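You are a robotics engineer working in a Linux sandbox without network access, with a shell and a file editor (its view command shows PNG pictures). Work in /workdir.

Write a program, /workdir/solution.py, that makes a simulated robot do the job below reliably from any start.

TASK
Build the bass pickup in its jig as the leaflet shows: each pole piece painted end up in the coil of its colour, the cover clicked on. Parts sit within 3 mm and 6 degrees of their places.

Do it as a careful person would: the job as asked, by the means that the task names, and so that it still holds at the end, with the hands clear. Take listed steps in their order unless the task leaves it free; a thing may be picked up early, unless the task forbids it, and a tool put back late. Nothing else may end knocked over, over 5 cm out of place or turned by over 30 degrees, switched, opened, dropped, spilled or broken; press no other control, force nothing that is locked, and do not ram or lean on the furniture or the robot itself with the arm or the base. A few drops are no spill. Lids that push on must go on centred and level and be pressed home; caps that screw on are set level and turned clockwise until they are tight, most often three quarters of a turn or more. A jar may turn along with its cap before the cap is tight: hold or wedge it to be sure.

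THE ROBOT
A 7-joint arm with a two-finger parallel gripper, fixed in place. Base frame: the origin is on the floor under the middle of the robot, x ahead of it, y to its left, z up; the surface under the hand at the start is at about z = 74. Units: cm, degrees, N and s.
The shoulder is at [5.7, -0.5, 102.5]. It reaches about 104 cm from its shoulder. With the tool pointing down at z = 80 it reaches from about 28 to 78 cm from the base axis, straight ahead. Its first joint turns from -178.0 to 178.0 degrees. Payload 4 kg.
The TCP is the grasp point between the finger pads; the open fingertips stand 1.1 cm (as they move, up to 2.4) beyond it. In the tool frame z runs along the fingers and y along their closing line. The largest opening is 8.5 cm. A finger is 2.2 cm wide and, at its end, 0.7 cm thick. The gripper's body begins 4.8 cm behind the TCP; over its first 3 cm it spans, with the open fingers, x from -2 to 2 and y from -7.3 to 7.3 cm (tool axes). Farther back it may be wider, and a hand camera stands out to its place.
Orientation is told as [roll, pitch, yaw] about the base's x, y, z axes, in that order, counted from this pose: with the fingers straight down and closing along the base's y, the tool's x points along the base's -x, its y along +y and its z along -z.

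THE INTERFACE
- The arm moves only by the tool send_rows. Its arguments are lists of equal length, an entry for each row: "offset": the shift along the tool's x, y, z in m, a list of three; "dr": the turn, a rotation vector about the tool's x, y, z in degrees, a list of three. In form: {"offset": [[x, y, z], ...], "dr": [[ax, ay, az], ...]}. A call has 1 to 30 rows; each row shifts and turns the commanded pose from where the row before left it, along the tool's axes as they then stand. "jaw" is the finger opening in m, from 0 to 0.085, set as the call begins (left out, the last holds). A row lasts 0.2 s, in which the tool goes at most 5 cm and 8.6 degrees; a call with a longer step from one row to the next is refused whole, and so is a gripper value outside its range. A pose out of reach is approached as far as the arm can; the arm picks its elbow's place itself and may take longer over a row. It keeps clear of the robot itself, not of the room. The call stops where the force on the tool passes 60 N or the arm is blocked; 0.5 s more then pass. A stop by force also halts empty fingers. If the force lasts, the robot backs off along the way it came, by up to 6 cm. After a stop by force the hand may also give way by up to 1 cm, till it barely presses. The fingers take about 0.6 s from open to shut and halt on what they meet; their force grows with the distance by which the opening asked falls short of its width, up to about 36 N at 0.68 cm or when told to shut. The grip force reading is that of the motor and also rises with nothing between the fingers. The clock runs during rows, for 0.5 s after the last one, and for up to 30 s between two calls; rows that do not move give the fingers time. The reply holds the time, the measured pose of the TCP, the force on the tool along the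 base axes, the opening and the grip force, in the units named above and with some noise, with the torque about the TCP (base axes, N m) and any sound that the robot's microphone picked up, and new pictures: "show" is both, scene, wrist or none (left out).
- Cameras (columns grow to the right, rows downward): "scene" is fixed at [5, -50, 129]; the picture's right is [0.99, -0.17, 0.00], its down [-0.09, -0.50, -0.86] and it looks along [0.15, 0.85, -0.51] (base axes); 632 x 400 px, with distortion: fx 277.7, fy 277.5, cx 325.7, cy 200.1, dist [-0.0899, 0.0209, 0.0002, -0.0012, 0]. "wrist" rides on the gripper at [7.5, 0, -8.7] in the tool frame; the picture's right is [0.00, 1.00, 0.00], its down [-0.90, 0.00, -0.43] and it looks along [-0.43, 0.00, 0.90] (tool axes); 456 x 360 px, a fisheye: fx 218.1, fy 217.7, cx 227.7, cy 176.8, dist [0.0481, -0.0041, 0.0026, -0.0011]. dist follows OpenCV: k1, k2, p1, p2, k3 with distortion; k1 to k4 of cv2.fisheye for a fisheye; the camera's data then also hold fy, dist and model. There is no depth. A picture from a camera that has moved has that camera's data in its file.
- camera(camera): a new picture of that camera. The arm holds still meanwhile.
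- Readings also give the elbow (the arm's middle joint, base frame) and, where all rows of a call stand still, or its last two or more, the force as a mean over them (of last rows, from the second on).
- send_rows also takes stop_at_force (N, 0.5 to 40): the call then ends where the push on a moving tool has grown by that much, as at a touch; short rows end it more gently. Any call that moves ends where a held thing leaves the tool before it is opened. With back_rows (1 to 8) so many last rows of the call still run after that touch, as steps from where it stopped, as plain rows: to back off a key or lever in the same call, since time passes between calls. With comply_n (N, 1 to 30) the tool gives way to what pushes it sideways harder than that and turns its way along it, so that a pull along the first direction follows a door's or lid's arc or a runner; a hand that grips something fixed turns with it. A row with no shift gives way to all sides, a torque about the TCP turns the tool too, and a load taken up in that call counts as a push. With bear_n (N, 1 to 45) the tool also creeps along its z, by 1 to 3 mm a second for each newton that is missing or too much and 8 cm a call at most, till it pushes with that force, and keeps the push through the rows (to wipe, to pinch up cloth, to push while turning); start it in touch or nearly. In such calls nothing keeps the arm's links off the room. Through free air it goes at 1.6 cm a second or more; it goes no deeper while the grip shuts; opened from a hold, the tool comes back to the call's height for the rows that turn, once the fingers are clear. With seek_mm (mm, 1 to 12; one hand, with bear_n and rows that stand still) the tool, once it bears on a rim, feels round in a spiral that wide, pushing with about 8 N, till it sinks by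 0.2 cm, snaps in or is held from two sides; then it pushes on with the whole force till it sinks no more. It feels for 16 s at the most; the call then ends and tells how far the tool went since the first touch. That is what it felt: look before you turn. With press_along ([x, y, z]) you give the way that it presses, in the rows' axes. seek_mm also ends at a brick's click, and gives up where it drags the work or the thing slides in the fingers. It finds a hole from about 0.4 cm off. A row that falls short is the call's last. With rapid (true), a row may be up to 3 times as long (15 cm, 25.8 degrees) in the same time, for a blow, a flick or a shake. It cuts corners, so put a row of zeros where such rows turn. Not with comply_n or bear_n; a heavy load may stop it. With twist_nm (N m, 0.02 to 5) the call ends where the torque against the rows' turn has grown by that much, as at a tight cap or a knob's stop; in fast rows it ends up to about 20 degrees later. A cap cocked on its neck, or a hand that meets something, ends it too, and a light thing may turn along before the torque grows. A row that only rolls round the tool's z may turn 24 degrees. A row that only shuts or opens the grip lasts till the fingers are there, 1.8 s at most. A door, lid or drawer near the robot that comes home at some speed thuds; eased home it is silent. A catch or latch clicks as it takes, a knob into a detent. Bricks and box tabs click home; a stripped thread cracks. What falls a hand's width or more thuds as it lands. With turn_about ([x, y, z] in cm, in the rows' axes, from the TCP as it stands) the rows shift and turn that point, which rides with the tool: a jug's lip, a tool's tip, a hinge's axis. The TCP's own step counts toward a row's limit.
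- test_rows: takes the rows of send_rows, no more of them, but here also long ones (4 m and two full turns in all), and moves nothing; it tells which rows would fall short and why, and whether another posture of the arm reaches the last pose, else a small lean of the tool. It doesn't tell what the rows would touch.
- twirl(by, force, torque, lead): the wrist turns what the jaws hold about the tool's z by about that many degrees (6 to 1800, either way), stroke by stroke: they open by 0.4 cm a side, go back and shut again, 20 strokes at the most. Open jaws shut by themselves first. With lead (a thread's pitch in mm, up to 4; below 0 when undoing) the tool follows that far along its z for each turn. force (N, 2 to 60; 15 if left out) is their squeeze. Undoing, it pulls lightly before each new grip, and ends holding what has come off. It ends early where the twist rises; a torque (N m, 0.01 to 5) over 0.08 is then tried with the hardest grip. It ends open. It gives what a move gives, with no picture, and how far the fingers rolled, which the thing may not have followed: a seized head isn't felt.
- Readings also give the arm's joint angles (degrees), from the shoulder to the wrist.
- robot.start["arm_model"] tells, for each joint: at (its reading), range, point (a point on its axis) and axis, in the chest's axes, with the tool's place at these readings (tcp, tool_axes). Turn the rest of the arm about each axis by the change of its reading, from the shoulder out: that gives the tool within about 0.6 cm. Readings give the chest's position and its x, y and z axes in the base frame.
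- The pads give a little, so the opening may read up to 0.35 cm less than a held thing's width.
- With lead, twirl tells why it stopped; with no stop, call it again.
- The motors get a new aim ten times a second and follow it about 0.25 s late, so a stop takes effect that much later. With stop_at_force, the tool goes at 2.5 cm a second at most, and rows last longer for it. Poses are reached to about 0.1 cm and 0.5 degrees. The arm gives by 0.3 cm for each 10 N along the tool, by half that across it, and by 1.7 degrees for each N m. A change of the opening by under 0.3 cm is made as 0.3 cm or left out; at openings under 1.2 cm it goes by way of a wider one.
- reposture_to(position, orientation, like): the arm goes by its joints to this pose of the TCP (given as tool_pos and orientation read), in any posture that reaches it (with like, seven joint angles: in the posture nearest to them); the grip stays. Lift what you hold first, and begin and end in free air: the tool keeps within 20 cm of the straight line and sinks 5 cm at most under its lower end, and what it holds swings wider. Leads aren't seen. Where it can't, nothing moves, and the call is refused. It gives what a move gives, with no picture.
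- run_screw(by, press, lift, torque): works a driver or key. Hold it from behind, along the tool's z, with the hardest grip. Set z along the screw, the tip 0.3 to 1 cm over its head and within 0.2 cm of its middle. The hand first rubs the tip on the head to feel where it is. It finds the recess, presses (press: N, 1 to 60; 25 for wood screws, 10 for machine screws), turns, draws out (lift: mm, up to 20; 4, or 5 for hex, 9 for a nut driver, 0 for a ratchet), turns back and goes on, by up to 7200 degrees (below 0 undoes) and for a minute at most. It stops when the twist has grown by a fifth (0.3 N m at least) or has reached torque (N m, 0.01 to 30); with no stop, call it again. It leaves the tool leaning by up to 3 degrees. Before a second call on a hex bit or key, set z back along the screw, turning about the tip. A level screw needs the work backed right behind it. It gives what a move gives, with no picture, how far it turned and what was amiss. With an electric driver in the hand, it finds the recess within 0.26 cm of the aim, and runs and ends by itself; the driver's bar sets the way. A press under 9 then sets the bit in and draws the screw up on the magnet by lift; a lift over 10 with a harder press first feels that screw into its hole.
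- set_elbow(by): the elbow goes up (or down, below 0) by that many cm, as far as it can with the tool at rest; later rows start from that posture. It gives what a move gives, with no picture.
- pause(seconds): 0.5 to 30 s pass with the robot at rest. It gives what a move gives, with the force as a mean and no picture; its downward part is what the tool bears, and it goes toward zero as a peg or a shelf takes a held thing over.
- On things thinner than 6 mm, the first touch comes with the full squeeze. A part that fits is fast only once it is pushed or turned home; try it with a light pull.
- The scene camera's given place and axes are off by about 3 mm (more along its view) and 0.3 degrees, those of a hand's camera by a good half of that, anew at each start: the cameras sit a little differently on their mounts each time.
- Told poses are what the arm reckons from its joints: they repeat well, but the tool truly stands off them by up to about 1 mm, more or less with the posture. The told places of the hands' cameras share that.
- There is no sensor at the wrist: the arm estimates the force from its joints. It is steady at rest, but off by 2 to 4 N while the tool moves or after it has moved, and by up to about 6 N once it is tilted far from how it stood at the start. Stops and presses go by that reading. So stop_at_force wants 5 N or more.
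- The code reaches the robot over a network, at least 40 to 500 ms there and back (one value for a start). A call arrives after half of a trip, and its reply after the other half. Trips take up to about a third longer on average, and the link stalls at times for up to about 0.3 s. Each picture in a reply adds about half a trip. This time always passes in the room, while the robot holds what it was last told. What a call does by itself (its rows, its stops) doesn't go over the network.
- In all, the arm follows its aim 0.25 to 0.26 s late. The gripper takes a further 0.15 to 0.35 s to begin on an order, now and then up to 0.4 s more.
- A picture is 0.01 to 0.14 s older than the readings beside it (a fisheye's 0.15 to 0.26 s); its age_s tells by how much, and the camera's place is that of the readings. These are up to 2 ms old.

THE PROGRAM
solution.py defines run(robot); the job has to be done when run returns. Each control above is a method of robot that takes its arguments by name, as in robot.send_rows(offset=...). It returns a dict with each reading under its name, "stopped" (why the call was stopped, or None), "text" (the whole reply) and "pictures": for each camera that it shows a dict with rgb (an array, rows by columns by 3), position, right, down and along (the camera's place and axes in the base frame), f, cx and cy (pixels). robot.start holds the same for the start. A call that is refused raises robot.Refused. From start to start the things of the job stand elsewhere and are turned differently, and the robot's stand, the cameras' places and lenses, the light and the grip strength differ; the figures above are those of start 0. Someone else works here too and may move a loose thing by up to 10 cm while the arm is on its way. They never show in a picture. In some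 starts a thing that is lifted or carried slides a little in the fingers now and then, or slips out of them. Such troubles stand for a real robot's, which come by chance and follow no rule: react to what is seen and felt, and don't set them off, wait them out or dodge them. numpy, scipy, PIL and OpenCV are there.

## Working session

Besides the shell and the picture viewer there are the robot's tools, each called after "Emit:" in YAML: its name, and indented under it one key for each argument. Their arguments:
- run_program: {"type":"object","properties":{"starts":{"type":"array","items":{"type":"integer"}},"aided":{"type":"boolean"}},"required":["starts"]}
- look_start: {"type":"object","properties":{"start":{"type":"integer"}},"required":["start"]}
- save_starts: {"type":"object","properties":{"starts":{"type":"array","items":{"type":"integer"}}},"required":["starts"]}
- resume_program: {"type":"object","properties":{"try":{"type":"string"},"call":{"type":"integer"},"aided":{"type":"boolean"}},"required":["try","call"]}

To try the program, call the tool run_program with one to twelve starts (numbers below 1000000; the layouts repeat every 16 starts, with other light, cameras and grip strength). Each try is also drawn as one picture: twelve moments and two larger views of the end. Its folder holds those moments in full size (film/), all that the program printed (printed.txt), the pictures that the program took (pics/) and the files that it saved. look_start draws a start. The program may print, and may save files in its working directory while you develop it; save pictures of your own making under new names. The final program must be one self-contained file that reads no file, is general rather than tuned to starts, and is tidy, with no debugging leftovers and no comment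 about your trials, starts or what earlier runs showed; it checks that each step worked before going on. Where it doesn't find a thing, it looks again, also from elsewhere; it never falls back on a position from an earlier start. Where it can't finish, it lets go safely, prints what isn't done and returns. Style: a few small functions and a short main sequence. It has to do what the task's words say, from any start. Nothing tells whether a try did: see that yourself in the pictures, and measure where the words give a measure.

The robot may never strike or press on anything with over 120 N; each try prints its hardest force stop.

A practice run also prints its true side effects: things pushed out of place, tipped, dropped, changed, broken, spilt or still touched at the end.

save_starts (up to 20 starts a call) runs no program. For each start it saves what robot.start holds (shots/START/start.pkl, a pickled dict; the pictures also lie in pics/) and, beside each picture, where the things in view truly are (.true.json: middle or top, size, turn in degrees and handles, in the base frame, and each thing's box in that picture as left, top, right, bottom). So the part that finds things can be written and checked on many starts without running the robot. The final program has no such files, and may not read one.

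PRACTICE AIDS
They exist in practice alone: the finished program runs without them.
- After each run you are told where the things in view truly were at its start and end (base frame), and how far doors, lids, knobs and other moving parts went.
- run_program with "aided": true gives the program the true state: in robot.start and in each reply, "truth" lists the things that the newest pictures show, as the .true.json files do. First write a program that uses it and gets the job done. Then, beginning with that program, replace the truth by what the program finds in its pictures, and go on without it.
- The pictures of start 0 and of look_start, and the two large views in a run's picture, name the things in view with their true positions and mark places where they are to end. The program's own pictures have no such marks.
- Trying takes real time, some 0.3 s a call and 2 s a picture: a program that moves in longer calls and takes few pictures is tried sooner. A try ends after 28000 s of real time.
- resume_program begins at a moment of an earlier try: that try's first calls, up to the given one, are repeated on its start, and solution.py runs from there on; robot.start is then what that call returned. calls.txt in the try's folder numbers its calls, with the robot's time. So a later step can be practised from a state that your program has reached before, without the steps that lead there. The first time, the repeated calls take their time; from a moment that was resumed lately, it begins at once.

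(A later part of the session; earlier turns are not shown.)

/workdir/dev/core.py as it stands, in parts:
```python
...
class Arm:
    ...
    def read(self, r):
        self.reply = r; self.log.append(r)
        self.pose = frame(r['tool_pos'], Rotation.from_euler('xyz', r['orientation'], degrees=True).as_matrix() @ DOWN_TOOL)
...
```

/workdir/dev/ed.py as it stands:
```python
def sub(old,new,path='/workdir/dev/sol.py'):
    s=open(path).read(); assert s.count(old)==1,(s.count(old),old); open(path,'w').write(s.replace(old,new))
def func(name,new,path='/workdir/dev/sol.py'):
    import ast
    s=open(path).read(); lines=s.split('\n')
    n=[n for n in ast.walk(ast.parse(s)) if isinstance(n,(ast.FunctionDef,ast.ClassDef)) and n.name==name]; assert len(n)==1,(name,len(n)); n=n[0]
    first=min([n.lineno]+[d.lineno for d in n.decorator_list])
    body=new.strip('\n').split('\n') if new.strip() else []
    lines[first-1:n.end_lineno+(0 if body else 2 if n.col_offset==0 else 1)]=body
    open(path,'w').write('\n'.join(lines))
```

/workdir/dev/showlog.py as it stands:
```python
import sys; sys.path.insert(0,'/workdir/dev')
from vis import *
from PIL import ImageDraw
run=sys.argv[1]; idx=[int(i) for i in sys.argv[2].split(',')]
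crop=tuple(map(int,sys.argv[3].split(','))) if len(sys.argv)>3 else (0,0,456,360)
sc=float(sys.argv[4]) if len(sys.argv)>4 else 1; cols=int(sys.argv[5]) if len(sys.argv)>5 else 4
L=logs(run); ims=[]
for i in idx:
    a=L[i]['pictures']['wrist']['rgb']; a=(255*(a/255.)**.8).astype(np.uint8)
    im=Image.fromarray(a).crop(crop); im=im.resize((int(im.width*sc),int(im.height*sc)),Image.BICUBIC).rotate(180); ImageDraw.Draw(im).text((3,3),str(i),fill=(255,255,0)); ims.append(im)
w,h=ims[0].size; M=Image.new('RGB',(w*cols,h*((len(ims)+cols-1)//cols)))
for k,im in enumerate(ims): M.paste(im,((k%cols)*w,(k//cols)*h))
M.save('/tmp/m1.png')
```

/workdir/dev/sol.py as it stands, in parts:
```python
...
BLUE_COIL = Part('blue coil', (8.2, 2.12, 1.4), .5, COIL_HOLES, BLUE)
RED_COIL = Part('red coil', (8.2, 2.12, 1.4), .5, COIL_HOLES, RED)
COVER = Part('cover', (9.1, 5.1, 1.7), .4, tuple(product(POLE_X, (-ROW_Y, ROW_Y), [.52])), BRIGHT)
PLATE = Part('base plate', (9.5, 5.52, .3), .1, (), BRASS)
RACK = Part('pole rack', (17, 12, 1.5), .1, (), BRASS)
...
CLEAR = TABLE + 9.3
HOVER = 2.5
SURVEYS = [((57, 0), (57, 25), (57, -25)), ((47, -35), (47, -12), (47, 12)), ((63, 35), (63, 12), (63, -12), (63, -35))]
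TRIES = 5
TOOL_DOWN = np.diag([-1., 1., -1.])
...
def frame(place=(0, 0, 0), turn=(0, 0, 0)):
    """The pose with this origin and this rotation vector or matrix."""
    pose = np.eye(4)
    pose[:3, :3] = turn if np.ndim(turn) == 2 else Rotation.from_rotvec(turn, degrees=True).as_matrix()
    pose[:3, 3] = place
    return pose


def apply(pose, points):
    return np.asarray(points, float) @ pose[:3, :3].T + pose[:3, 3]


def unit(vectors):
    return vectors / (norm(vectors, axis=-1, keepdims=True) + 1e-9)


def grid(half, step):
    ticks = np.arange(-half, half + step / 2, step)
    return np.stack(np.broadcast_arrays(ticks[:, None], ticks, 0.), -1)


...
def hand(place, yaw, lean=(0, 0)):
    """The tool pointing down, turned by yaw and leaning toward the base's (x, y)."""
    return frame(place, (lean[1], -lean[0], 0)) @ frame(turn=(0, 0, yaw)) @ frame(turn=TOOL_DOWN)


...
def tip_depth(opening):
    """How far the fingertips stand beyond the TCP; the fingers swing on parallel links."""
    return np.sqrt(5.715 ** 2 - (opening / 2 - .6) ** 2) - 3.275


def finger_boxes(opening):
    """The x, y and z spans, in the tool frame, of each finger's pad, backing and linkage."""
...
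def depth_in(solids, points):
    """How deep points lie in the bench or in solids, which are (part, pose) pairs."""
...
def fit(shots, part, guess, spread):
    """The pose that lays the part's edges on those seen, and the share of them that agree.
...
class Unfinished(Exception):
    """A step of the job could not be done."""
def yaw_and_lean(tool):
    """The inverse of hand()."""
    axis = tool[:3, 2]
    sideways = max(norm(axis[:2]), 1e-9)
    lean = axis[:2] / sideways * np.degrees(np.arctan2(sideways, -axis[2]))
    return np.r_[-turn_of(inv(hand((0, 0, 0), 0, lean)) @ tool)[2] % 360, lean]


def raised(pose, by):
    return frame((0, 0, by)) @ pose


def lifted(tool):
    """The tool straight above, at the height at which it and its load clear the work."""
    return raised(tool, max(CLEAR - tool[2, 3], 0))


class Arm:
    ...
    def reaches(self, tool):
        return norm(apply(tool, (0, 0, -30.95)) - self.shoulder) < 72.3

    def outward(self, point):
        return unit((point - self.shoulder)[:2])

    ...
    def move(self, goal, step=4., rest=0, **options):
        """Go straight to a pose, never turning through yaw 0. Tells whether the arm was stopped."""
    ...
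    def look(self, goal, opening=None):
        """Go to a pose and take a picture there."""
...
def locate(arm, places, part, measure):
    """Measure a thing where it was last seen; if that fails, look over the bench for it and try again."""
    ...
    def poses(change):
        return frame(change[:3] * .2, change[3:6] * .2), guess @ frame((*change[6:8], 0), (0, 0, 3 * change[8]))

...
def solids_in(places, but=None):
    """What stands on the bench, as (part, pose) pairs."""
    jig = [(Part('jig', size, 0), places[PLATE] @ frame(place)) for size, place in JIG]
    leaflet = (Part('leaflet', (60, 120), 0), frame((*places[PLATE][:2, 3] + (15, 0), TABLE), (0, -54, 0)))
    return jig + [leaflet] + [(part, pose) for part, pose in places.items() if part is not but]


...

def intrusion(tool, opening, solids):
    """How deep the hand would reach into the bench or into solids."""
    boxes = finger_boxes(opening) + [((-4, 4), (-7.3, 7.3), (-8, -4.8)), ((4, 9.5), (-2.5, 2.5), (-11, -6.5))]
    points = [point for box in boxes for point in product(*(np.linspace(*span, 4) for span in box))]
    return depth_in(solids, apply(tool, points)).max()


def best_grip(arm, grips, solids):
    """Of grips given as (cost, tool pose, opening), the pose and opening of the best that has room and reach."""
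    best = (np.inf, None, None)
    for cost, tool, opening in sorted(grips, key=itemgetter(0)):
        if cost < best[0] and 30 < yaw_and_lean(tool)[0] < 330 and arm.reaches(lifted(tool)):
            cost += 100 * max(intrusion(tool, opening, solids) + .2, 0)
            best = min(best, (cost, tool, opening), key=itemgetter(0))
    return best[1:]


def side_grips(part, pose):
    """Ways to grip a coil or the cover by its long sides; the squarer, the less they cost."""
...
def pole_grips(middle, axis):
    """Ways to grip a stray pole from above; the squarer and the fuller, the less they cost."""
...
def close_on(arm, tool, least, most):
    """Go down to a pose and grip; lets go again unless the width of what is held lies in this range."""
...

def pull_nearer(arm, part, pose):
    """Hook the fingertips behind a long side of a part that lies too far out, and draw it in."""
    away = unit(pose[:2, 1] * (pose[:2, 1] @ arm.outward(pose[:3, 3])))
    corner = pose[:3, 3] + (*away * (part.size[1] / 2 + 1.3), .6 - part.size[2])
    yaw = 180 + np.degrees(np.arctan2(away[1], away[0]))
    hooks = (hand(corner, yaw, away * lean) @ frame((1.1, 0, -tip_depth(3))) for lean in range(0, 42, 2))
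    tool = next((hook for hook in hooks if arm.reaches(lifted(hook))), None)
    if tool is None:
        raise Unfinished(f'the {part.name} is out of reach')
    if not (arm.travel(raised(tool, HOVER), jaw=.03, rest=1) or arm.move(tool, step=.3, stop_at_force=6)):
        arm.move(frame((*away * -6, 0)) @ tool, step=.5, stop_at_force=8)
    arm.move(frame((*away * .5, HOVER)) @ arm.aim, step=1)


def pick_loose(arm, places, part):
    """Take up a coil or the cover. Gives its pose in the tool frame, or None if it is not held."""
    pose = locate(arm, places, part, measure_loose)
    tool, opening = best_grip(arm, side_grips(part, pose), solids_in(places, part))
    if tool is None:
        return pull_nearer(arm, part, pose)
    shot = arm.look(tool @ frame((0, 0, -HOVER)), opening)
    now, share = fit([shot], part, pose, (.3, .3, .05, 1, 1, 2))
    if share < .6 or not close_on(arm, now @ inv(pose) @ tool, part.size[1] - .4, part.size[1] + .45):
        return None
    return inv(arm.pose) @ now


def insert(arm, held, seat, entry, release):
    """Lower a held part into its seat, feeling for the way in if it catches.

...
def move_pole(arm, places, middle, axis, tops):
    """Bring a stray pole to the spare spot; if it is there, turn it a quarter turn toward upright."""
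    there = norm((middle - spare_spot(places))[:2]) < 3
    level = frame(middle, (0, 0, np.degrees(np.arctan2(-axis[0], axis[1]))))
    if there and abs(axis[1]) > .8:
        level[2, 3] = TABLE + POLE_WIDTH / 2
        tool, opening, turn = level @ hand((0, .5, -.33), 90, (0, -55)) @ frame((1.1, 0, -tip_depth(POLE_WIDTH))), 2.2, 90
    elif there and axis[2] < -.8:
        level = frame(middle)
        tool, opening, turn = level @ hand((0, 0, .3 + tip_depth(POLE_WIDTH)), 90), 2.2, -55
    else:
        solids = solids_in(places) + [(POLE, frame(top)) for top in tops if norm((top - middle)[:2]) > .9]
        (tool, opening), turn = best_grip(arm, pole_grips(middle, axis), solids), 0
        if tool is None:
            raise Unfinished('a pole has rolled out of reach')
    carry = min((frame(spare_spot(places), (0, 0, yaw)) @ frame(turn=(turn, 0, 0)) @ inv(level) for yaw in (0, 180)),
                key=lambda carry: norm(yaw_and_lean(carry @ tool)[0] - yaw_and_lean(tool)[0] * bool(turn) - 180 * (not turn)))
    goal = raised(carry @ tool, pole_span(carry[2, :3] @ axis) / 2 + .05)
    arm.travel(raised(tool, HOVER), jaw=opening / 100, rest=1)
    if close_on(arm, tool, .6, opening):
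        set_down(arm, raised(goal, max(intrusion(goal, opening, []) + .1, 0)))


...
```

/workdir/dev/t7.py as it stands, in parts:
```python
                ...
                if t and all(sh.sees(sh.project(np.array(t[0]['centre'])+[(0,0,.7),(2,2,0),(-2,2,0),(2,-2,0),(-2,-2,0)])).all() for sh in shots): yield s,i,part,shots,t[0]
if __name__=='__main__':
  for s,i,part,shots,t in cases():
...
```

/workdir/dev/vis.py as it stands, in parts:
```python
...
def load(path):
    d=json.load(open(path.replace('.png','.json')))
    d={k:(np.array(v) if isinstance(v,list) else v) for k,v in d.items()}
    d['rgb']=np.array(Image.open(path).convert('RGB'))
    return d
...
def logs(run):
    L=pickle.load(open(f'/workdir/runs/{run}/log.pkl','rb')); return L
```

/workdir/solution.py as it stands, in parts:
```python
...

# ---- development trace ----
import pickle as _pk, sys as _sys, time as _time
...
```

Emit:
run_program:
  starts: [64,65,66,67,68,69,70,71,72,73,74,76]
  aided: true

```text
start 64: the program ran to its end; ended at 463 s after 211 calls; force stops 0; side effects: none; picture: runs/020_start64/film.png
truly, at the start (base frame, cm): red pickup coil middle [64.3, -24.6, 75.5], turned -80.0 degrees; blue pickup coil middle [69.5, -27.5, 75.5], turned -86.0 degrees; pickup cover middle [75.5, -23.1, 75.6], turned -84.0 degrees; pickup base plate middle [71.0, -7.0, 77.2], turned -90.0 degrees; pole rack middle [71.1, 14.1, 74.7], turned -90.0 degrees; pickup jig middle [71.0, -7.0, 75.6], turned -90.0 degrees
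truly, at the end (base frame, cm): red pickup coil middle [69.9, -7.0, 77.6], turned -90.0 degrees; red tipped pole piece middle [69.9, -4.1, 77.9], turned -90.0 degrees; red tipped pole piece middle [69.9, -6.0, 77.9], turned -89.0 degrees; red tipped pole piece middle [69.9, -7.9, 77.9], turned -89.0 degrees; red tipped pole piece middle [69.9, -9.9, 77.9], turned -87.0 degrees; blue pickup coil middle [72.2, -7.0, 77.6], turned -90.0 degrees; blue tipped pole piece middle [72.2, -4.1, 77.9], turned -92.0 degrees; blue tipped pole piece middle [72.2, -6.0, 77.9], turned -88.0 degrees; blue tipped pole piece middle [72.2, -7.9, 77.9], turned -84.0 degrees; blue tipped pole piece middle [72.2, -9.9, 77.9], turned -83.0 degrees; pickup cover middle [71.0, -7.0, 77.8], turned -90.0 degrees; pickup base plate middle [71.0, -7.0, 77.2], turned -90.0 degrees; pickup jig middle [71.0, -7.0, 75.6], turned -90.0 degrees; pole rack middle [71.1, 14.1, 74.7], turned -90.0 degrees; pickup leaflet middle [96.7, -6.2, 87.3], turned -89.0 degrees; coil board middle [71.0, -27.0, 74.4], turned -90.0 degrees
seeks 4 sounds [(207, 'snap')] [(208, 'press_cover', 'the held thing left the tool')] cpu 12

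start 65: the program ran to its end; ended at 418 s after 220 calls; force stops 0; side effects: none; picture: runs/020_start65/film.png
truly, at the start (base frame, cm): red pickup coil middle [60.1, -13.3, 75.1], turned 174.0 degrees; blue pickup coil middle [58.5, -21.3, 75.5], turned 35.0 degrees; pickup cover middle [73.4, -17.7, 75.6], turned -30.0 degrees
truly, at the end (base frame, cm): red pickup coil middle [64.9, -2.0, 77.6], turned 90.0 degrees; red tipped pole piece middle [64.9, -1.1, 77.9], turned -107.0 degrees; red tipped pole piece middle [64.9, 0.9, 77.9], turned -106.0 degrees; red tipped pole piece middle [64.9, -4.9, 77.9], turned -102.0 degrees; red tipped pole piece middle [64.9, -3.0, 77.9], turned -106.0 degrees; blue pickup coil middle [67.1, -2.1, 77.6], turned -90.0 degrees; blue tipped pole piece middle [67.2, -1.1, 77.9], turned -105.0 degrees; blue tipped pole piece middle [67.1, 0.8, 77.9], turned -106.0 degrees; blue tipped pole piece middle [67.2, -5.0, 77.9], turned -105.0 degrees; blue tipped pole piece middle [67.2, -3.1, 77.9], turned -105.0 degrees; pickup cover middle [66.0, -2.1, 77.8], turned -90.0 degrees; pickup base plate middle [66.0, -2.1, 77.2], turned -90.0 degrees; pickup jig middle [66.0, -2.0, 75.6], turned -90.0 degrees; pole rack middle [66.3, 19.4, 74.7], turned -95.0 degrees; pickup leaflet middle [91.2, -4.1, 87.3], turned -93.0 degrees; coil board middle [66.0, -22.0, 74.4], turned -90.0 degrees
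seeks 1 sounds [(216, 'snap')] [(185, 'carry_in', 'the held thing left the tool'), (217, 'press_cover', 'the held thing left the tool')] cpu 13

start 66: the program ran to its end; ended at 434 s after 219 calls; force stops 0; side effects: none; picture: runs/020_start66/film.png
truly, at the start (base frame, cm): red pickup coil middle [54.9, -8.6, 75.1], turned -140.0 degrees; red tipped pole piece middle [63.0, 30.0, 75.8], turned -90.0 degrees; blue pickup coil middle [73.0, -16.9, 75.5], turned 139.0 degrees; blue tipped pole piece middle [63.0, 26.0, 75.8], turned -90.0 degrees; pickup cover middle [66.0, -9.3, 75.5], turned 179.0 degrees; pickup base plate middle [66.0, 3.0, 77.2], turned -90.0 degrees; coil board middle [66.0, -17.0, 74.4], turned -90.0 degrees; pickup jig middle [66.0, 3.0, 75.6], turned -90.0 degrees
truly, at the end (base frame, cm): red pickup coil middle [64.9, 3.1, 77.6], turned 90.0 degrees; red tipped pole piece middle [64.9, 6.0, 77.9], turned -90.0 degrees; red tipped pole piece middle [64.9, 4.0, 77.9], turned -90.0 degrees; red tipped pole piece middle [64.9, 2.1, 77.9], turned -91.0 degrees; red tipped pole piece middle [65.0, 0.2, 77.9], turned -90.0 degrees; blue pickup coil middle [67.2, 3.0, 77.6], turned 91.0 degrees; blue tipped pole piece middle [67.1, 5.9, 77.9], turned -90.0 degrees; blue tipped pole piece middle [67.2, 4.0, 77.9], turned -90.0 degrees; blue tipped pole piece middle [67.2, 2.1, 77.9], turned -90.0 degrees; blue tipped pole piece middle [67.2, 0.2, 77.9], turned -90.0 degrees; pickup cover middle [66.0, -9.3, 75.5], turned 179.0 degrees; pickup base plate middle [66.0, 3.0, 77.2], turned -90.0 degrees; coil board middle [66.0, -17.0, 74.4], turned -90.0 degrees; pickup jig middle [66.0, 3.0, 75.6], turned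 -90.0 degrees; pickup leaflet middle [90.8, 4.4, 87.3], turned -95.0 degrees; pole rack middle [66.0, 24.0, 74.7], turned -90.0 degrees
Not finished: the cover is not on
seeks 2 sounds [] [(185, 'close_on', 'the force on the tool change'), (193, 'close_on', 'the force on the tool change'), (201, 'close_on', 'the force on the tool change'), (209, 'close_on', 'the force on the tool change'), (217, 'close_on', 'the force on the tool change')] cpu 22

start 67: the program ran to its end; ended at 420 s after 208 calls; force stops 0; side effects: none; picture: runs/020_start67/film.png
truly, at the start (base frame, cm): red pickup coil middle [57.2, -8.8, 75.5], turned 115.0 degrees; red tipped pole piece middle [63.7, 36.1, 75.8], turned -94.0 degrees; red tipped pole piece middle [69.5, 31.7, 75.8], turned -94.0 degrees; red tipped pole piece middle [69.2, 27.7, 75.8], turned -94.0 degrees; blue pickup coil middle [66.5, -11.3, 75.5], turned -63.0 degrees; blue tipped pole piece middle [63.5, 32.1, 75.8], turned -94.0 degrees; blue tipped pole piece middle [63.2, 28.1, 75.8], turned -94.0 degrees; blue tipped pole piece middle [69.7, 35.7, 75.8], turned -94.0 degrees; blue tipped pole piece middle [69.0, 23.7, 75.8], turned -94.0 degrees; pickup cover middle [75.1, -7.4, 75.6], turned 72.0 degrees; pickup base plate middle [66.0, 8.0, 77.2], turned -90.0 degrees; pickup jig middle [66.0, 8.0, 75.6], turned -90.0 degrees; coil board middle [66.0, -12.0, 74.4], turned -90.0 degrees; pole rack middle [66.3, 29.9, 74.7], turned -94.0 degrees
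truly, at the end (base frame, cm): red pickup coil middle [64.9, 8.0, 77.6], turned 90.0 degrees; red tipped pole piece middle [65.0, 8.9, 77.9], turned -102.0 degrees; red tipped pole piece middle [64.9, 10.9, 77.9], turned -105.0 degrees; red tipped pole piece middle [64.9, 5.1, 77.9], turned -101.0 degrees; red tipped pole piece middle [65.0, 7.0, 77.9], turned -101.0 degrees; blue pickup coil middle [67.2, 8.0, 77.6], turned -90.0 degrees; blue tipped pole piece middle [67.2, 9.0, 77.9], turned -102.0 degrees; blue tipped pole piece middle [67.2, 10.9, 77.9], turned -104.0 degrees; blue tipped pole piece middle [67.2, 5.2, 77.9], turned -102.0 degrees; blue tipped pole piece middle [67.2, 7.1, 77.9], turned -103.0 degrees; pickup cover middle [66.1, 8.0, 77.8], turned 90.0 degrees; pickup base plate middle [66.1, 8.0, 77.2], turned -90.0 degrees; pickup jig middle [66.0, 8.0, 75.6], turned -90.0 degrees; pole rack middle [66.3, 29.9, 74.7], turned -94.0 degrees; pickup leaflet middle [90.6, 10.3, 87.3], turned -88.0 degrees; coil board middle [66.0, -12.0, 74.4], turned -90.0 degrees
seeks 3 sounds [(205, 'snap')] [] cpu 12

start 68: the program ran to its end; ended at 431 s after 224 calls; force stops 0; side effects: none; picture: runs/020_start68/film.png
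truly, at the start (base frame, cm): red pickup coil middle [58.7, -30.0, 75.5], turned 125.0 degrees; blue pickup coil middle [54.4, -19.8, 75.3], turned -175.0 degrees; pickup cover middle [71.3, -24.2, 75.6], turned 88.0 degrees
truly, at the end (base frame, cm): red pickup coil middle [64.9, -7.1, 77.6], turned 90.0 degrees; red tipped pole piece middle [64.9, -4.1, 77.9], turned -90.0 degrees; red tipped pole piece middle [64.9, -6.1, 77.9], turned -90.0 degrees; red tipped pole piece middle [64.9, -8.0, 77.9], turned -90.0 degrees; red tipped pole piece middle [64.9, -10.0, 77.9], turned -90.0 degrees; blue pickup coil middle [67.2, -7.0, 77.6], turned 90.0 degrees; blue tipped pole piece middle [67.2, -4.1, 77.9], turned -90.0 degrees; blue tipped pole piece middle [67.2, -6.0, 77.9], turned -90.0 degrees; blue tipped pole piece middle [67.2, -7.9, 77.9], turned -89.0 degrees; blue tipped pole piece middle [67.2, -9.9, 77.9], turned -90.0 degrees; pickup cover middle [66.0, -7.0, 77.8], turned 90.0 degrees; pickup base plate middle [66.0, -7.0, 77.2], turned -90.0 degrees; pickup jig middle [66.0, -7.0, 75.6], turned -90.0 degrees; pole rack middle [66.0, 14.0, 74.7], turned -90.0 degrees; pickup leaflet middle [89.6, -15.2, 87.3], turned -92.0 degrees; coil board middle [66.0, -27.0, 74.4], turned -90.0 degrees
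seeks 2 sounds [(221, 'snap')] [(42, 'look', 'the held thing left the tool')] cpu 13

start 69: the program ran to its end; ended at 459 s after 232 calls; force stops 0; side effects: none; picture: runs/020_start69/film.png
truly, at the start (base frame, cm): red pickup coil middle [63.5, -16.5, 75.5], turned -94.0 degrees; blue pickup coil middle [69.5, -17.5, 75.5], turned -86.0 degrees; pickup cover middle [77.0, -17.0, 75.6], turned -95.0 degrees
truly, at the end (base frame, cm): red pickup coil middle [69.9, 3.0, 77.6], turned -90.0 degrees; red tipped pole piece middle [69.9, 3.9, 77.9], turned -105.0 degrees; red tipped pole piece middle [69.9, 5.9, 77.9], turned -104.0 degrees; red tipped pole piece middle [69.9, 0.1, 77.9], turned -106.0 degrees; red tipped pole piece middle [69.9, 2.0, 77.9], turned -106.0 degrees; blue pickup coil middle [72.1, 3.0, 77.6], turned -90.0 degrees; blue tipped pole piece middle [72.1, 3.9, 77.9], turned -104.0 degrees; blue tipped pole piece middle [72.2, 5.9, 77.9], turned -106.0 degrees; blue tipped pole piece middle [72.2, 0.1, 77.9], turned -105.0 degrees; blue tipped pole piece middle [72.1, 2.0, 77.9], turned -104.0 degrees; pickup cover middle [71.0, 3.0, 77.8], turned -90.0 degrees; pickup base plate middle [71.0, 3.0, 77.2], turned -90.0 degrees; pickup jig middle [71.0, 3.0, 75.6], turned -90.0 degrees; pole rack middle [71.5, 24.8, 74.7], turned -96.0 degrees; pickup leaflet middle [94.7, 0.3, 87.3], turned -87.0 degrees; coil board middle [71.0, -17.0, 74.4], turned -90.0 degrees
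seeks 4 sounds [(228, 'snap')] [(229, 'press_cover', 'the held thing left the tool')] cpu 14

start 70: the program ran to its end; ended at 408 s after 224 calls; force stops 0; side effects: none; picture: runs/020_start70/film.png
truly, at the start (base frame, cm): red pickup coil middle [63.5, -31.5, 75.5], turned -94.0 degrees; blue pickup coil middle [69.5, -32.5, 75.5], turned -86.0 degrees; pickup cover middle [77.4, -35.1, 75.6], turned 60.0 degrees; pole rack middle [71.0, 9.0, 74.7], turned -90.0 degrees
truly, at the end (base frame, cm): red pickup coil middle [69.9, -12.0, 77.6], turned -90.0 degrees; red tipped pole piece middle [69.9, -9.1, 77.9], turned -90.0 degrees; red tipped pole piece middle [69.9, -11.1, 77.9], turned -90.0 degrees; red tipped pole piece middle [69.9, -13.0, 77.9], turned -90.0 degrees; red tipped pole piece middle [69.9, -14.9, 77.9], turned -90.0 degrees; blue pickup coil middle [72.2, -12.0, 77.6], turned -90.0 degrees; blue tipped pole piece middle [72.1, -9.1, 77.9], turned -90.0 degrees; blue tipped pole piece middle [72.1, -11.1, 77.9], turned -90.0 degrees; blue tipped pole piece middle [72.2, -13.0, 77.9], turned -90.0 degrees; blue tipped pole piece middle [72.2, -14.9, 77.9], turned -90.0 degrees; pickup cover middle [71.0, -12.0, 77.8], turned 90.0 degrees; pickup base plate middle [71.0, -12.0, 77.2], turned -90.0 degrees; pickup jig middle [71.0, -12.0, 75.6], turned -90.0 degrees; pole rack middle [71.0, 9.0, 74.7], turned -90.0 degrees; pickup leaflet middle [93.5, -10.2, 87.3], turned -90.0 degrees; coil board middle [71.0, -32.0, 74.4], turned -90.0 degrees
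seeks 2 sounds [(221, 'snap')] [] cpu 13

start 71: the program ran to its end; ended at 452 s after 206 calls; force stops 0; side effects: none; picture: runs/020_start71/film.png
truly, at the start (base frame, cm): red pickup coil middle [53.5, -31.5, 75.5], turned -94.0 degrees; red tipped pole piece middle [58.0, 15.0, 75.8], turned -90.0 degrees; red tipped pole piece middle [58.0, 3.0, 75.8], turned -90.0 degrees; red tipped pole piece middle [64.0, 11.0, 75.8], turned -90.0 degrees; blue pickup coil middle [59.5, -32.5, 75.5], turned -86.0 degrees; blue tipped pole piece middle [58.0, 11.0, 75.8], turned -90.0 degrees; blue tipped pole piece middle [64.0, 15.0, 75.8], turned -90.0 degrees; blue tipped pole piece middle [64.0, 3.0, 75.8], turned -90.0 degrees; pickup cover middle [67.0, -32.0, 75.6], turned -95.0 degrees; pole rack middle [61.0, 9.0, 74.7], turned -90.0 degrees; pickup base plate middle [61.0, -12.0, 77.2], turned -90.0 degrees; pickup jig middle [61.0, -12.0, 75.6], turned -90.0 degrees; t-shirt middle [59.8, 35.5, 75.1], its own corners (two of the hem, then the upper outer ends) [[75.5, 40.0, 74.9], [75.5, 30.8, 75.0], [65.3, 25.5, 75.0], [65.3, 45.6, 75.0]], the middle of its top edge [78.1, 35.5, 74.2], 29% lying open; pickup leaflet middle [84.8, -19.6, 87.3], turned -87.0 degrees; coil board middle [61.0, -32.0, 74.4], turned -90.0 degrees
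truly, at the end (base frame, cm): red pickup coil middle [59.9, -11.9, 77.6], turned -90.0 degrees; red tipped pole piece middle [59.9, -10.9, 77.9], turned -90.0 degrees; red tipped pole piece middle [59.8, -9.0, 77.9], turned -90.0 degrees; red tipped pole piece middle [59.8, -14.8, 77.9], turned -90.0 degrees; red tipped pole piece middle [59.9, -12.9, 77.9], turned -91.0 degrees; blue pickup coil middle [62.1, -12.0, 77.6], turned -90.0 degrees; blue tipped pole piece middle [62.2, -11.0, 77.9], turned -89.0 degrees; blue tipped pole piece middle [62.2, -9.0, 77.9], turned -90.0 degrees; blue tipped pole piece middle [62.1, -14.9, 77.9], turned -90.0 degrees; blue tipped pole piece middle [62.1, -12.9, 77.9], turned -89.0 degrees; pickup cover middle [61.0, -12.0, 77.8], turned -90.0 degrees; pickup base plate middle [61.0, -12.0, 77.2], turned -90.0 degrees; pickup jig middle [61.0, -12.0, 75.6], turned -90.0 degrees; pole rack middle [61.0, 9.0, 74.7], turned -90.0 degrees; pickup leaflet middle [84.8, -19.6, 87.3], turned -87.0 degrees; coil board middle [61.0, -32.0, 74.4], turned -90.0 degrees
seeks 2 sounds [(203, 'snap')] [] cpu 11

start 72: the program ran to its end; ended at 392 s after 205 calls; force stops 0; side effects: none; picture: runs/020_start72/film.png
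truly, at the start (base frame, cm): red pickup coil middle [58.5, -16.5, 75.5], turned -94.0 degrees; red tipped pole piece middle [63.0, 18.0, 75.8], turned -90.0 degrees; blue pickup coil middle [64.5, -17.5, 75.5], turned -86.0 degrees; blue tipped pole piece middle [69.0, 18.0, 75.8], turned -90.0 degrees; pickup cover middle [73.8, -15.3, 75.6], turned -83.0 degrees
truly, at the end (base frame, cm): red pickup coil middle [64.9, 2.9, 77.6], turned -90.0 degrees; red tipped pole piece middle [64.9, 5.8, 77.9], turned -90.0 degrees; red tipped pole piece middle [64.9, 3.9, 77.9], turned -89.0 degrees; red tipped pole piece middle [64.9, 2.0, 77.9], turned -90.0 degrees; red tipped pole piece middle [64.9, 0.0, 77.9], turned -90.0 degrees; blue pickup coil middle [67.1, 3.0, 77.6], turned -90.0 degrees; blue tipped pole piece middle [67.1, 5.9, 77.9], turned -89.0 degrees; blue tipped pole piece middle [67.1, 3.9, 77.9], turned -90.0 degrees; blue tipped pole piece middle [67.1, 2.0, 77.9], turned -90.0 degrees; blue tipped pole piece middle [67.1, 0.1, 77.9], turned -89.0 degrees; pickup cover middle [66.0, 3.0, 77.8], turned -90.0 degrees; pickup base plate middle [66.0, 3.0, 77.2], turned -90.0 degrees; pickup jig middle [66.0, 3.0, 75.6], turned -90.0 degrees; pole rack middle [66.0, 24.0, 74.7], turned -90.0 degrees; pickup leaflet middle [91.2, 1.1, 87.3], turned -89.0 degrees; coil board middle [66.0, -17.0, 74.4], turned -90.0 degrees
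seeks 1 sounds [(202, 'snap')] [] cpu 12

start 73: the program ran to its end; ended at 525 s after 219 calls; force stops 0; side effects: none; picture: runs/020_start73/film.png
truly, at the start (base frame, cm): red pickup coil middle [54.2, -22.8, 75.5], turned 26.0 degrees; blue pickup coil middle [60.9, -13.7, 75.2], turned -10.0 degrees; pickup cover middle [67.1, -24.9, 75.6], turned -49.0 degrees; pickup base plate middle [61.0, -2.0, 77.2], turned -90.0 degrees; pickup jig middle [61.0, -2.0, 75.6], turned -90.0 degrees; coil board middle [61.0, -22.0, 74.4], turned -90.0 degrees
truly, at the end (base frame, cm): red pickup coil middle [59.9, -2.0, 77.6], turned -90.0 degrees; red tipped pole piece middle [59.9, 0.9, 77.9], turned -90.0 degrees; red tipped pole piece middle [59.9, -1.0, 77.9], turned -90.0 degrees; red tipped pole piece middle [59.9, -2.9, 77.9], turned -90.0 degrees; red tipped pole piece middle [60.0, -4.9, 77.9], turned -90.0 degrees; blue pickup coil middle [62.2, -2.0, 77.6], turned -90.0 degrees; blue tipped pole piece middle [62.2, 0.9, 77.9], turned -91.0 degrees; blue tipped pole piece middle [62.2, -1.0, 77.9], turned -90.0 degrees; blue tipped pole piece middle [62.2, -2.9, 77.9], turned -90.0 degrees; blue tipped pole piece middle [62.2, -4.9, 77.9], turned -89.0 degrees; pickup cover middle [61.0, -2.0, 77.8], turned -89.0 degrees; pickup base plate middle [61.0, -2.0, 77.2], turned -90.0 degrees; pickup jig middle [61.0, -2.0, 75.6], turned -90.0 degrees; pole rack middle [61.0, 19.0, 74.7], turned -90.0 degrees; pickup leaflet middle [85.3, -7.9, 87.3], turned -84.0 degrees; coil board middle [61.0, -22.0, 74.4], turned -90.0 degrees
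seeks 2 sounds [(215, 'snap')] [(216, 'press_cover', 'the held thing left the tool')] cpu 12

start 74: the program ran to its end; ended at 405 s after 222 calls; force stops 0; side effects: none; picture: runs/020_start74/film.png
truly, at the start (base frame, cm): red pickup coil middle [54.7, -15.0, 75.4], turned -161.0 degrees; blue pickup coil middle [66.4, -13.6, 75.2], turned 160.0 degrees; pickup cover middle [73.7, -25.1, 75.6], turned -87.0 degrees; pickup base plate middle [66.0, -2.0, 77.2], turned -90.0 degrees; pickup jig middle [66.0, -2.0, 75.6], turned -90.0 degrees; coil board middle [66.0, -22.0, 74.4], turned -90.0 degrees
truly, at the end (base frame, cm): red pickup coil middle [64.9, -2.0, 77.6], turned 90.0 degrees; red tipped pole piece middle [64.9, -1.0, 77.9], turned -90.0 degrees; red tipped pole piece middle [64.9, 0.9, 77.9], turned -90.0 degrees; red tipped pole piece middle [64.9, -2.9, 77.9], turned -90.0 degrees; red tipped pole piece middle [64.9, -4.9, 77.9], turned -90.0 degrees; blue pickup coil middle [67.2, -2.0, 77.6], turned 91.0 degrees; blue tipped pole piece middle [67.2, -1.0, 77.9], turned -90.0 degrees; blue tipped pole piece middle [67.1, 0.9, 77.9], turned -90.0 degrees; blue tipped pole piece middle [67.3, -4.9, 77.9], turned -91.0 degrees; blue tipped pole piece middle [67.2, -2.9, 77.9], turned -90.0 degrees; pickup cover middle [66.0, -2.0, 77.8], turned -90.0 degrees; pickup base plate middle [66.0, -2.0, 77.2], turned -90.0 degrees; pickup jig middle [66.0, -2.0, 75.6], turned -90.0 degrees; pole rack middle [66.0, 19.0, 74.7], turned -90.0 degrees; pickup leaflet middle [90.7, -4.0, 87.3], turned -85.0 degrees; coil board middle [66.0, -22.0, 74.4], turned -90.0 degrees
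seeks 2 sounds [(219, 'snap')] [] cpu 14

start 76: the program ran to its end; ended at 420 s after 210 calls; force stops 0; side effects: none; picture: runs/020_start76/film.png
truly, at the start (base frame, cm): red pickup coil middle [63.5, -26.5, 75.5], turned -94.0 degrees; blue pickup coil middle [69.5, -27.5, 75.5], turned -86.0 degrees; pickup cover middle [79.8, -25.2, 75.6], turned 95.0 degrees; pole rack middle [71.0, 14.0, 74.7], turned -90.0 degrees; pickup base plate middle [71.0, -7.0, 77.2], turned -90.0 degrees
truly, at the end (base frame, cm): red pickup coil middle [69.9, -7.1, 77.6], turned -90.0 degrees; red tipped pole piece middle [69.9, -4.2, 77.9], turned -89.0 degrees; red tipped pole piece middle [69.9, -6.1, 77.9], turned -90.0 degrees; red tipped pole piece middle [69.9, -8.0, 77.9], turned -90.0 degrees; red tipped pole piece middle [69.9, -10.0, 77.9], turned -90.0 degrees; blue pickup coil middle [72.1, -7.1, 77.6], turned -90.0 degrees; blue tipped pole piece middle [72.1, -4.2, 77.9], turned -90.0 degrees; blue tipped pole piece middle [72.1, -6.1, 77.9], turned -90.0 degrees; blue tipped pole piece middle [72.1, -8.0, 77.9], turned -89.0 degrees; blue tipped pole piece middle [72.1, -10.0, 77.9], turned -90.0 degrees; pickup cover middle [71.0, -7.0, 77.8], turned 90.0 degrees; pickup base plate middle [71.0, -7.0, 77.2], turned -90.0 degrees; pickup jig middle [71.0, -7.0, 75.6], turned -90.0 degrees; pole rack middle [71.0, 14.0, 74.7], turned -90.0 degrees; pickup leaflet middle [96.1, -9.5, 87.3], turned -90.0 degrees; coil board middle [71.0, -27.0, 74.4], turned -90.0 degrees
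seeks 4 sounds [(207, 'snap')] [] cpu 11
```

```bash
cd /workdir/dev; python3 judge.py 020; sed -n '/^178 /,/^187 /p' ../runs/020_start66/trace.txt | grep -v "search\| fit" | cut -c1-260;  sed -n '/^178 /,/^187 /p' ../runs/020_start66/trace.txt | grep fit | tail -2; python3 showlog.py 020_start66 179,181,182,184 60,0,400,290 1.3 4
```

```text
020_start64 OK 11 t=463 calls 212 slips [] snap [(207, 23.3)] seeks 4 miss 0 ins- 0 oor 0 []
020_start65 OK 11 t=417 calls 221 slips [(185, 'mount_cov', 5.08)] snap [(216, 15.3)] seeks 1 miss 0 ins- 0 oor 0 []
020_start66 FAIL 10 t=434 calls 220 slips [] snap [] seeks 2 miss 5 ins- 0 oor 0 pickup cover [66.0, -9.3, 75.5] t16 ['Not finished: the cover is not on\n']
020_start67 OK 11 t=419 calls 209 slips [] snap [(205, 13.0)] seeks 3 miss 0 ins- 0 oor 0 []
020_start68 OK 11 t=431 calls 225 slips [(42, 'mount_coi', 1.17)] snap [(221, 13.3)] seeks 2 miss 0 ins- 0 oor 0 []
020_start69 OK 11 t=459 calls 233 slips [] snap [(228, 17.8)] seeks 4 miss 0 ins- 3 oor 0 []
020_start70 OK 11 t=407 calls 225 slips [] snap [(221, 20.5)] seeks 2 miss 0 ins- 0 oor 0 []
020_start71 OK 11 t=451 calls 207 slips [] snap [(203, 12.8)] seeks 2 miss 0 ins- 0 oor 0 []
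020_start72 OK 11 t=392 calls 206 slips [] snap [(202, 16.8)] seeks 1 miss 0 ins- 0 oor 0 []
020_start73 OK 11 t=525 calls 220 slips [] snap [(215, 20.3)] seeks 2 miss 0 ins- 1 oor 0 []
020_start74 OK 11 t=404 calls 223 slips [] snap [(219, 19.7)] seeks 2 miss 0 ins- 0 oor 0 []
020_start76 OK 11 t=420 calls 211 slips [] snap [(207, 16.8)] seeks 4 miss 0 ins- 1 oor 0 []
178 look<view<filled_holes P [64.88, 3.03, 83.84] [0.1, 0.0, 179.9] F [3.2, -1.4, 1.4] w 8.52 t 361.4
179 look<view<filled_holes P [58.41, 2.96, 83.86] [0.1, 0.0, 179.9] F [4.1, -1.3, 0.4] w 8.52 t 363.0
180 look<view<measure_loose P [59.86, -8.76, 87.01] [0.1, -0.1, 179.9] F [2.3, 1.4, -0.7] w 8.52 t 365.1
181 look<view<measure_loose P [61.06, -12.84, 83.35] [0.1, -0.1, 179.9] F [3.2, -0.8, -0.9] w 8.52 t 367.2
182 look<view<measure_loose P [61.06, -5.09, 83.43] [-0.2, 0.2, -179.8] F [2.8, -0.7, -0.7] w 8.52 t 368.9
    best_grip  -> (66.04 -8.82 77.56 yaw -0.6 tilt 11.3) 5.80
183 look<pick_loose<mount_cover  [66.1, -8.33, 83.31] [11.0, 0.1, 179.6] F [3.6, -0.1, -0.6] w 8.52 t 371.0
184 look<pick_loose<mount_cover P [66.06, -8.38, 80.02] [11.0, 0.2, 179.6] F [2.0, -1.1, -1.0] w 5.83 t 372.3
185 close_on<pick_loose<mount_cover  [66.05, -8.67, 78.67] [11.5, -0.1, 179.7] F [2.9, -0.1, 0.6] w 5.83 t 374.8 stopped in row 8: the force on the tool changed by as much as was asked; the commanded pose now lies on the ro
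186 close_on<pick_loose<mount_cover  [66.09, -8.3, 80.01] [11.8, 0.4, 179.2] F [3.3, -1.0, -0.7] w 5.83 t 375.9
    close_on  -> False
    pick_loose cover -> None
187 look<view<measure_loose  [66.06, -8.24, 83.23] [11.3, 0.4, 179.2] F [4.3, -0.5, -0.3] w 5.83 t 376.7
    fit cover -> (66.04 -9.00 76.37 yaw -0.6 tilt 14.8) 0.94
    fit cover -> (66.06 -9.07 76.44 yaw -0.6 tilt 15.5) 1.00
```

View /tmp/m1.png

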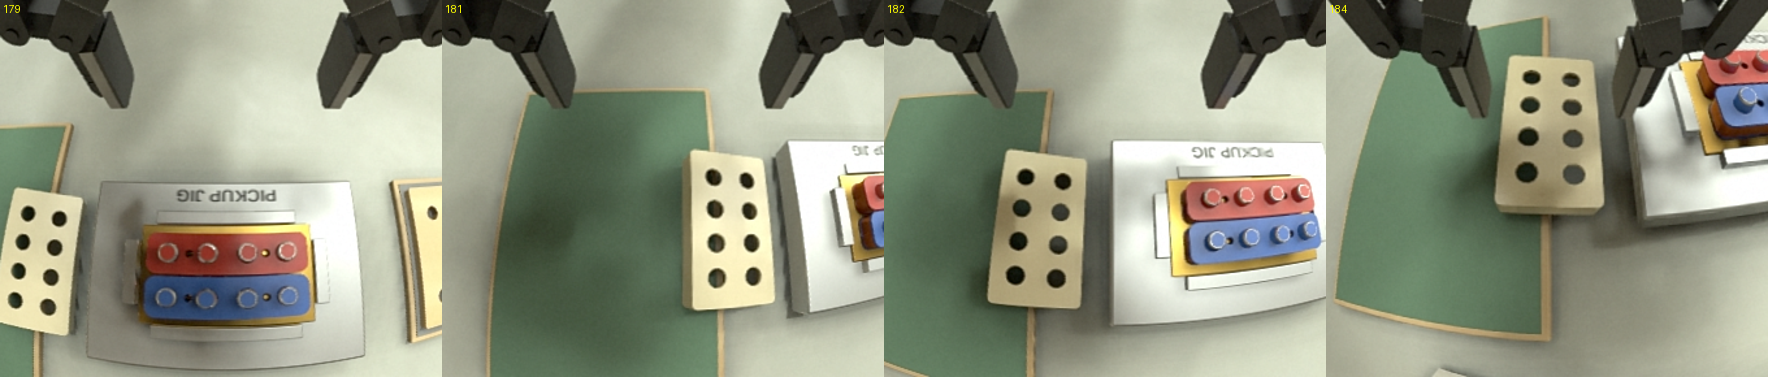

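```bash
cd /workdir/dev; cat > replay.py <<'E'
"""replay(run, hooks): runs the try's own program on its logged replies; hooks: name -> f(args, kwargs, result, index)"""
import pickle,os,sys,io,contextlib
class End(BaseException): pass
class Robot:
    class Refused(Exception): pass
    def __init__(s,L): s.L=L; s.i=0; s.start=L[0]
    def __getattr__(s,n):
        def g(**k):
            s.i+=1
            if s.i>=len(s.L): raise End()
            return s.L[s.i]
        return g
def replay(run,hooks,src=None):
    d=f'/workdir/runs/{run}/'; L=pickle.load(open(d+'log.pkl','rb'))
    code=open(src or d+'solution.py').read().split('# ---- development trace')[0]
    G={'__name__':'m'}; exec(code,G); rb=Robot(L)
    for n,h in hooks.items():
        def w(*a,_f=G[n],_h=h,**k):
            r=_f(*a,**k); _h(a,k,r,rb.i); return r
        G[n]=w
    try: G['run'](rb)
    except End: pass
    return L,G
E
cat > t8.py <<'E'
import glob,pickle,copy
from replay import *
from multiprocessing import Pool
def one(run):
    out=[]
    def h(a,k,r,i):
        arm,places,part=a
        if r is not None: out.append((run,i,part.name,r,{p.name:T for p,T in places.items()},arm.shoulder))
    replay(run,{'measure_loose':h}); return out
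runs=[d.split('/')[-1] for d in sorted(glob.glob('/workdir/runs/020_*'))]
pickle.dump(sum(Pool(4).map(one,runs),[]),open('/tmp/poses.pkl','wb'))
E
nproc; time python3 t8.py
python3 - <<'E'
from ed import *
func('intrusion','''
def intrusion(tool, opening, solids):
    """How deep the hand would reach into the bench or into solids."""
    boxes = finger_boxes(opening) + [((-4, 4), (-7.3, 7.3), (-8, -4.8)), ((4, 9.5), (-2.5, 2.5), (-11, -6.5))]
    points = [point for box in boxes for point in product(*map(np.linspace, *zip(*box), (3, 4, 9)))]
    return depth_in(solids, apply(tool, points)).max()
''')
func('best_grip','''
def best_grip(arm, grips, solids):
    """The best of grips given as (cost, tool pose, opening), once the want of room or reach is added to their cost."""
    best = (np.inf, None, None)
    for cost, tool, opening in sorted(grips, key=itemgetter(0)):
        if cost < min(best[0], 60) and 30 < yaw_and_lean(tool)[0] < 330 and arm.reaches(lifted(tool)):
            cost += 100 * max(intrusion(tool, opening, solids) + .2, 0)
            best = min(best, (cost, tool, opening), key=itemgetter(0))
    return best
''')
func('pull_nearer','''
def pushes(arm, part, pose, axis, side):
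    """Ways to set the fingertips behind one side of a coil or the cover, given like grips."""
    back, opening = pose[:3, axis] * side, .4 * part.size[1 - axis]
    tips = apply(pose, (0, 0, .8 - part.size[2])) + back * (part.size[axis] / 2 + 2.3)
    for flip, lean, higher in product((0, 180), range(0, 42, 3), (0, .3)):
        tool = hand(tips, flip + np.degrees(np.arctan2(back[1], back[0])), arm.outward(tips) * lean)
        yield lean / 3 + 10 * higher + abs(yaw_and_lean(tool)[0] - 180) / 60, raised(tool @ frame((0, 0, -tip_depth(opening))), higher), opening


def shove(arm, part, pose, solids):
    """Push a coil or the cover a little way, to where it is best gripped."""
    plans = []
    for axis, side in product((0, 1), (1, -1)):
        way = np.r_[-side * unit(pose[:2, axis]), 0]
        cost, tool, opening = best_grip(arm, pushes(arm, part, pose, axis, side), solids)
        underside = apply(frame(SHOVE * way) @ pose, grid(.5, .25) * part.size + (0, 0, .3 - part.size[2]))
        cost += best_grip(arm, side_grips(part, frame(SHOVE * way) @ pose), solids)[0]
        plans.append((cost + 100 * max(depth_in(solids, underside).max(), 0), tool, opening, way))
    cost, tool, opening, way = min(plans, key=itemgetter(0))
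    if cost == np.inf:
        raise Unfinished(f'the {part.name} is out of reach')
    if not arm.travel(raised(tool, HOVER), jaw=opening / 100, rest=1):
        if arm.move(tool, step=.3, stop_at_force=6):
            arm.move(raised(arm.aim, .2))
        arm.move(frame((SHOVE + 1) * way) @ arm.aim, step=.5, stop_at_force=8)
        arm.move(frame((0, 0, HOVER) - way / 2) @ arm.aim, step=1)
''')
sub("HOVER = 2.5\n","HOVER = 2.5\nSHOVE = 6\n")
func('pick_loose','''
def pick_loose(arm, places, part):
    """Take up a coil or the cover. Gives its pose in the tool frame, or None if it is not held."""
    pose, solids = locate(arm, places, part, measure_loose), solids_in(places, part)
    cost, tool, opening = best_grip(arm, side_grips(part, pose), solids)
    if cost < 25:
        shot = arm.look(tool @ frame((0, 0, -HOVER)), opening)
        now, share = fit([shot], part, pose, (.3, .3, .05, 1, 1, 2))
        if share < .6:
            return None
        if close_on(arm, now @ inv(pose) @ tool, part.size[1] - .4, part.size[1] + .45):
            return inv(arm.pose) @ now
    shove(arm, part, pose, solids)
    return None
''')
sub("(tool, opening), turn = best_grip(arm, pole_grips(middle, axis), solids), 0","(_, tool, opening), turn = best_grip(arm, pole_grips(middle, axis), solids), 0")
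E
cat > t9.py <<'E'
import sys,pickle,time; sys.path.insert(0,'/workdir/dev')
from sol import *
P={p.name:p for p in (PLATE,RACK,COVER,BLUE_COIL,RED_COIL)}
class A(Arm):
    def __init__(s,sh): s.shoulder=sh; s.aim=np.eye(4)
    def travel(s,g,**k): s.g=g; return True
seen=set()
for run,i,name,pose,pl,sh in pickle.load(open('/tmp/poses.pkl','rb')):
    key=(run,name,tuple(pose[:2,3].round(-0)//2))
    if key in seen: continue
    seen.add(key)
    places={P[k]:v for k,v in pl.items()}; part=P[name]; arm=A(sh); t=time.time(); solids=solids_in(places,part)
    c,tool,o=best_grip(arm,side_grips(part,pose),solids)
    s=f'{run[4:]} {i} {name} {pose[:3,3].round(1)} tilt {np.degrees(np.arccos(pose[2,2])):.0f} cost {c:.0f}'
    if tool is not None: s+=f' intr {intrusion(tool,o,solids):.2f} lean {yaw_and_lean(tool).round()}'
    if c>15: shove(arm,part,pose,solids); s+=f' shove from {(arm.g[:3,3]-pose[:3,3]).round(1)} {yaw_and_lean(arm.g).round()}'
    if c>0: print(s,'%.1fs'%(time.time()-t))
E
python3 t9.py
```

```text
2
Not finished: the cover is not on
start64 178 cover [ 75.5 -23.   76.6] tilt 0 cost 4 intr -1.72 lean [97.  3.  1.] 0.3s
start65 34 red coil [ 60.1 -13.   75.6] tilt 23 cost 2 intr -0.22 lean [174.  -4. -23.] 0.3s
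start66 182 cover [66.  -9.  76.4] tilt 15 cost 43 intr 0.03 lean [179.  -0.   0.] shove from [ 6.8 -0.3  4. ] [179.   0.   0.] 3.8s
start67 183 cover [75.2 -7.3 76.5] tilt 6 cost 0 intr -1.73 lean [72. -3. -4.] 0.4s
start69 24 blue coil [ 66.8 -14.   76.1] tilt 1 cost 9 intr -0.15 lean [96. -1. -0.] 0.5s
start69 205 cover [ 77.  -16.9  76.4] tilt 1 cost 7 intr -1.52 lean [85.  2. -5.] 0.3s
start70 186 cover [ 77.4 -35.1  76.4] tilt 1 cost inf shove from [ 3.4 -2.   3.7] [150.  22. -11.] 2.9s
start70 197 cover [ 72.9 -32.5  76.4] tilt 0 cost 7 intr -1.34 lean [60.  6. -4.] 0.4s
start74 190 cover [ 73.7 -25.   76.5] tilt 1 cost 1 intr -1.68 lean [93.  3.  0.] 0.5s
start76 177 cover [ 79.9 -25.1  76.7] tilt 0 cost 21 intr -1.30 lean [ 95.   8. -14.] shove from [4.  0.7 3.7] [185.  20.  -6.] 3.5s
real	1m16.824s
user	2m23.706s
sys	0m2.817s
```

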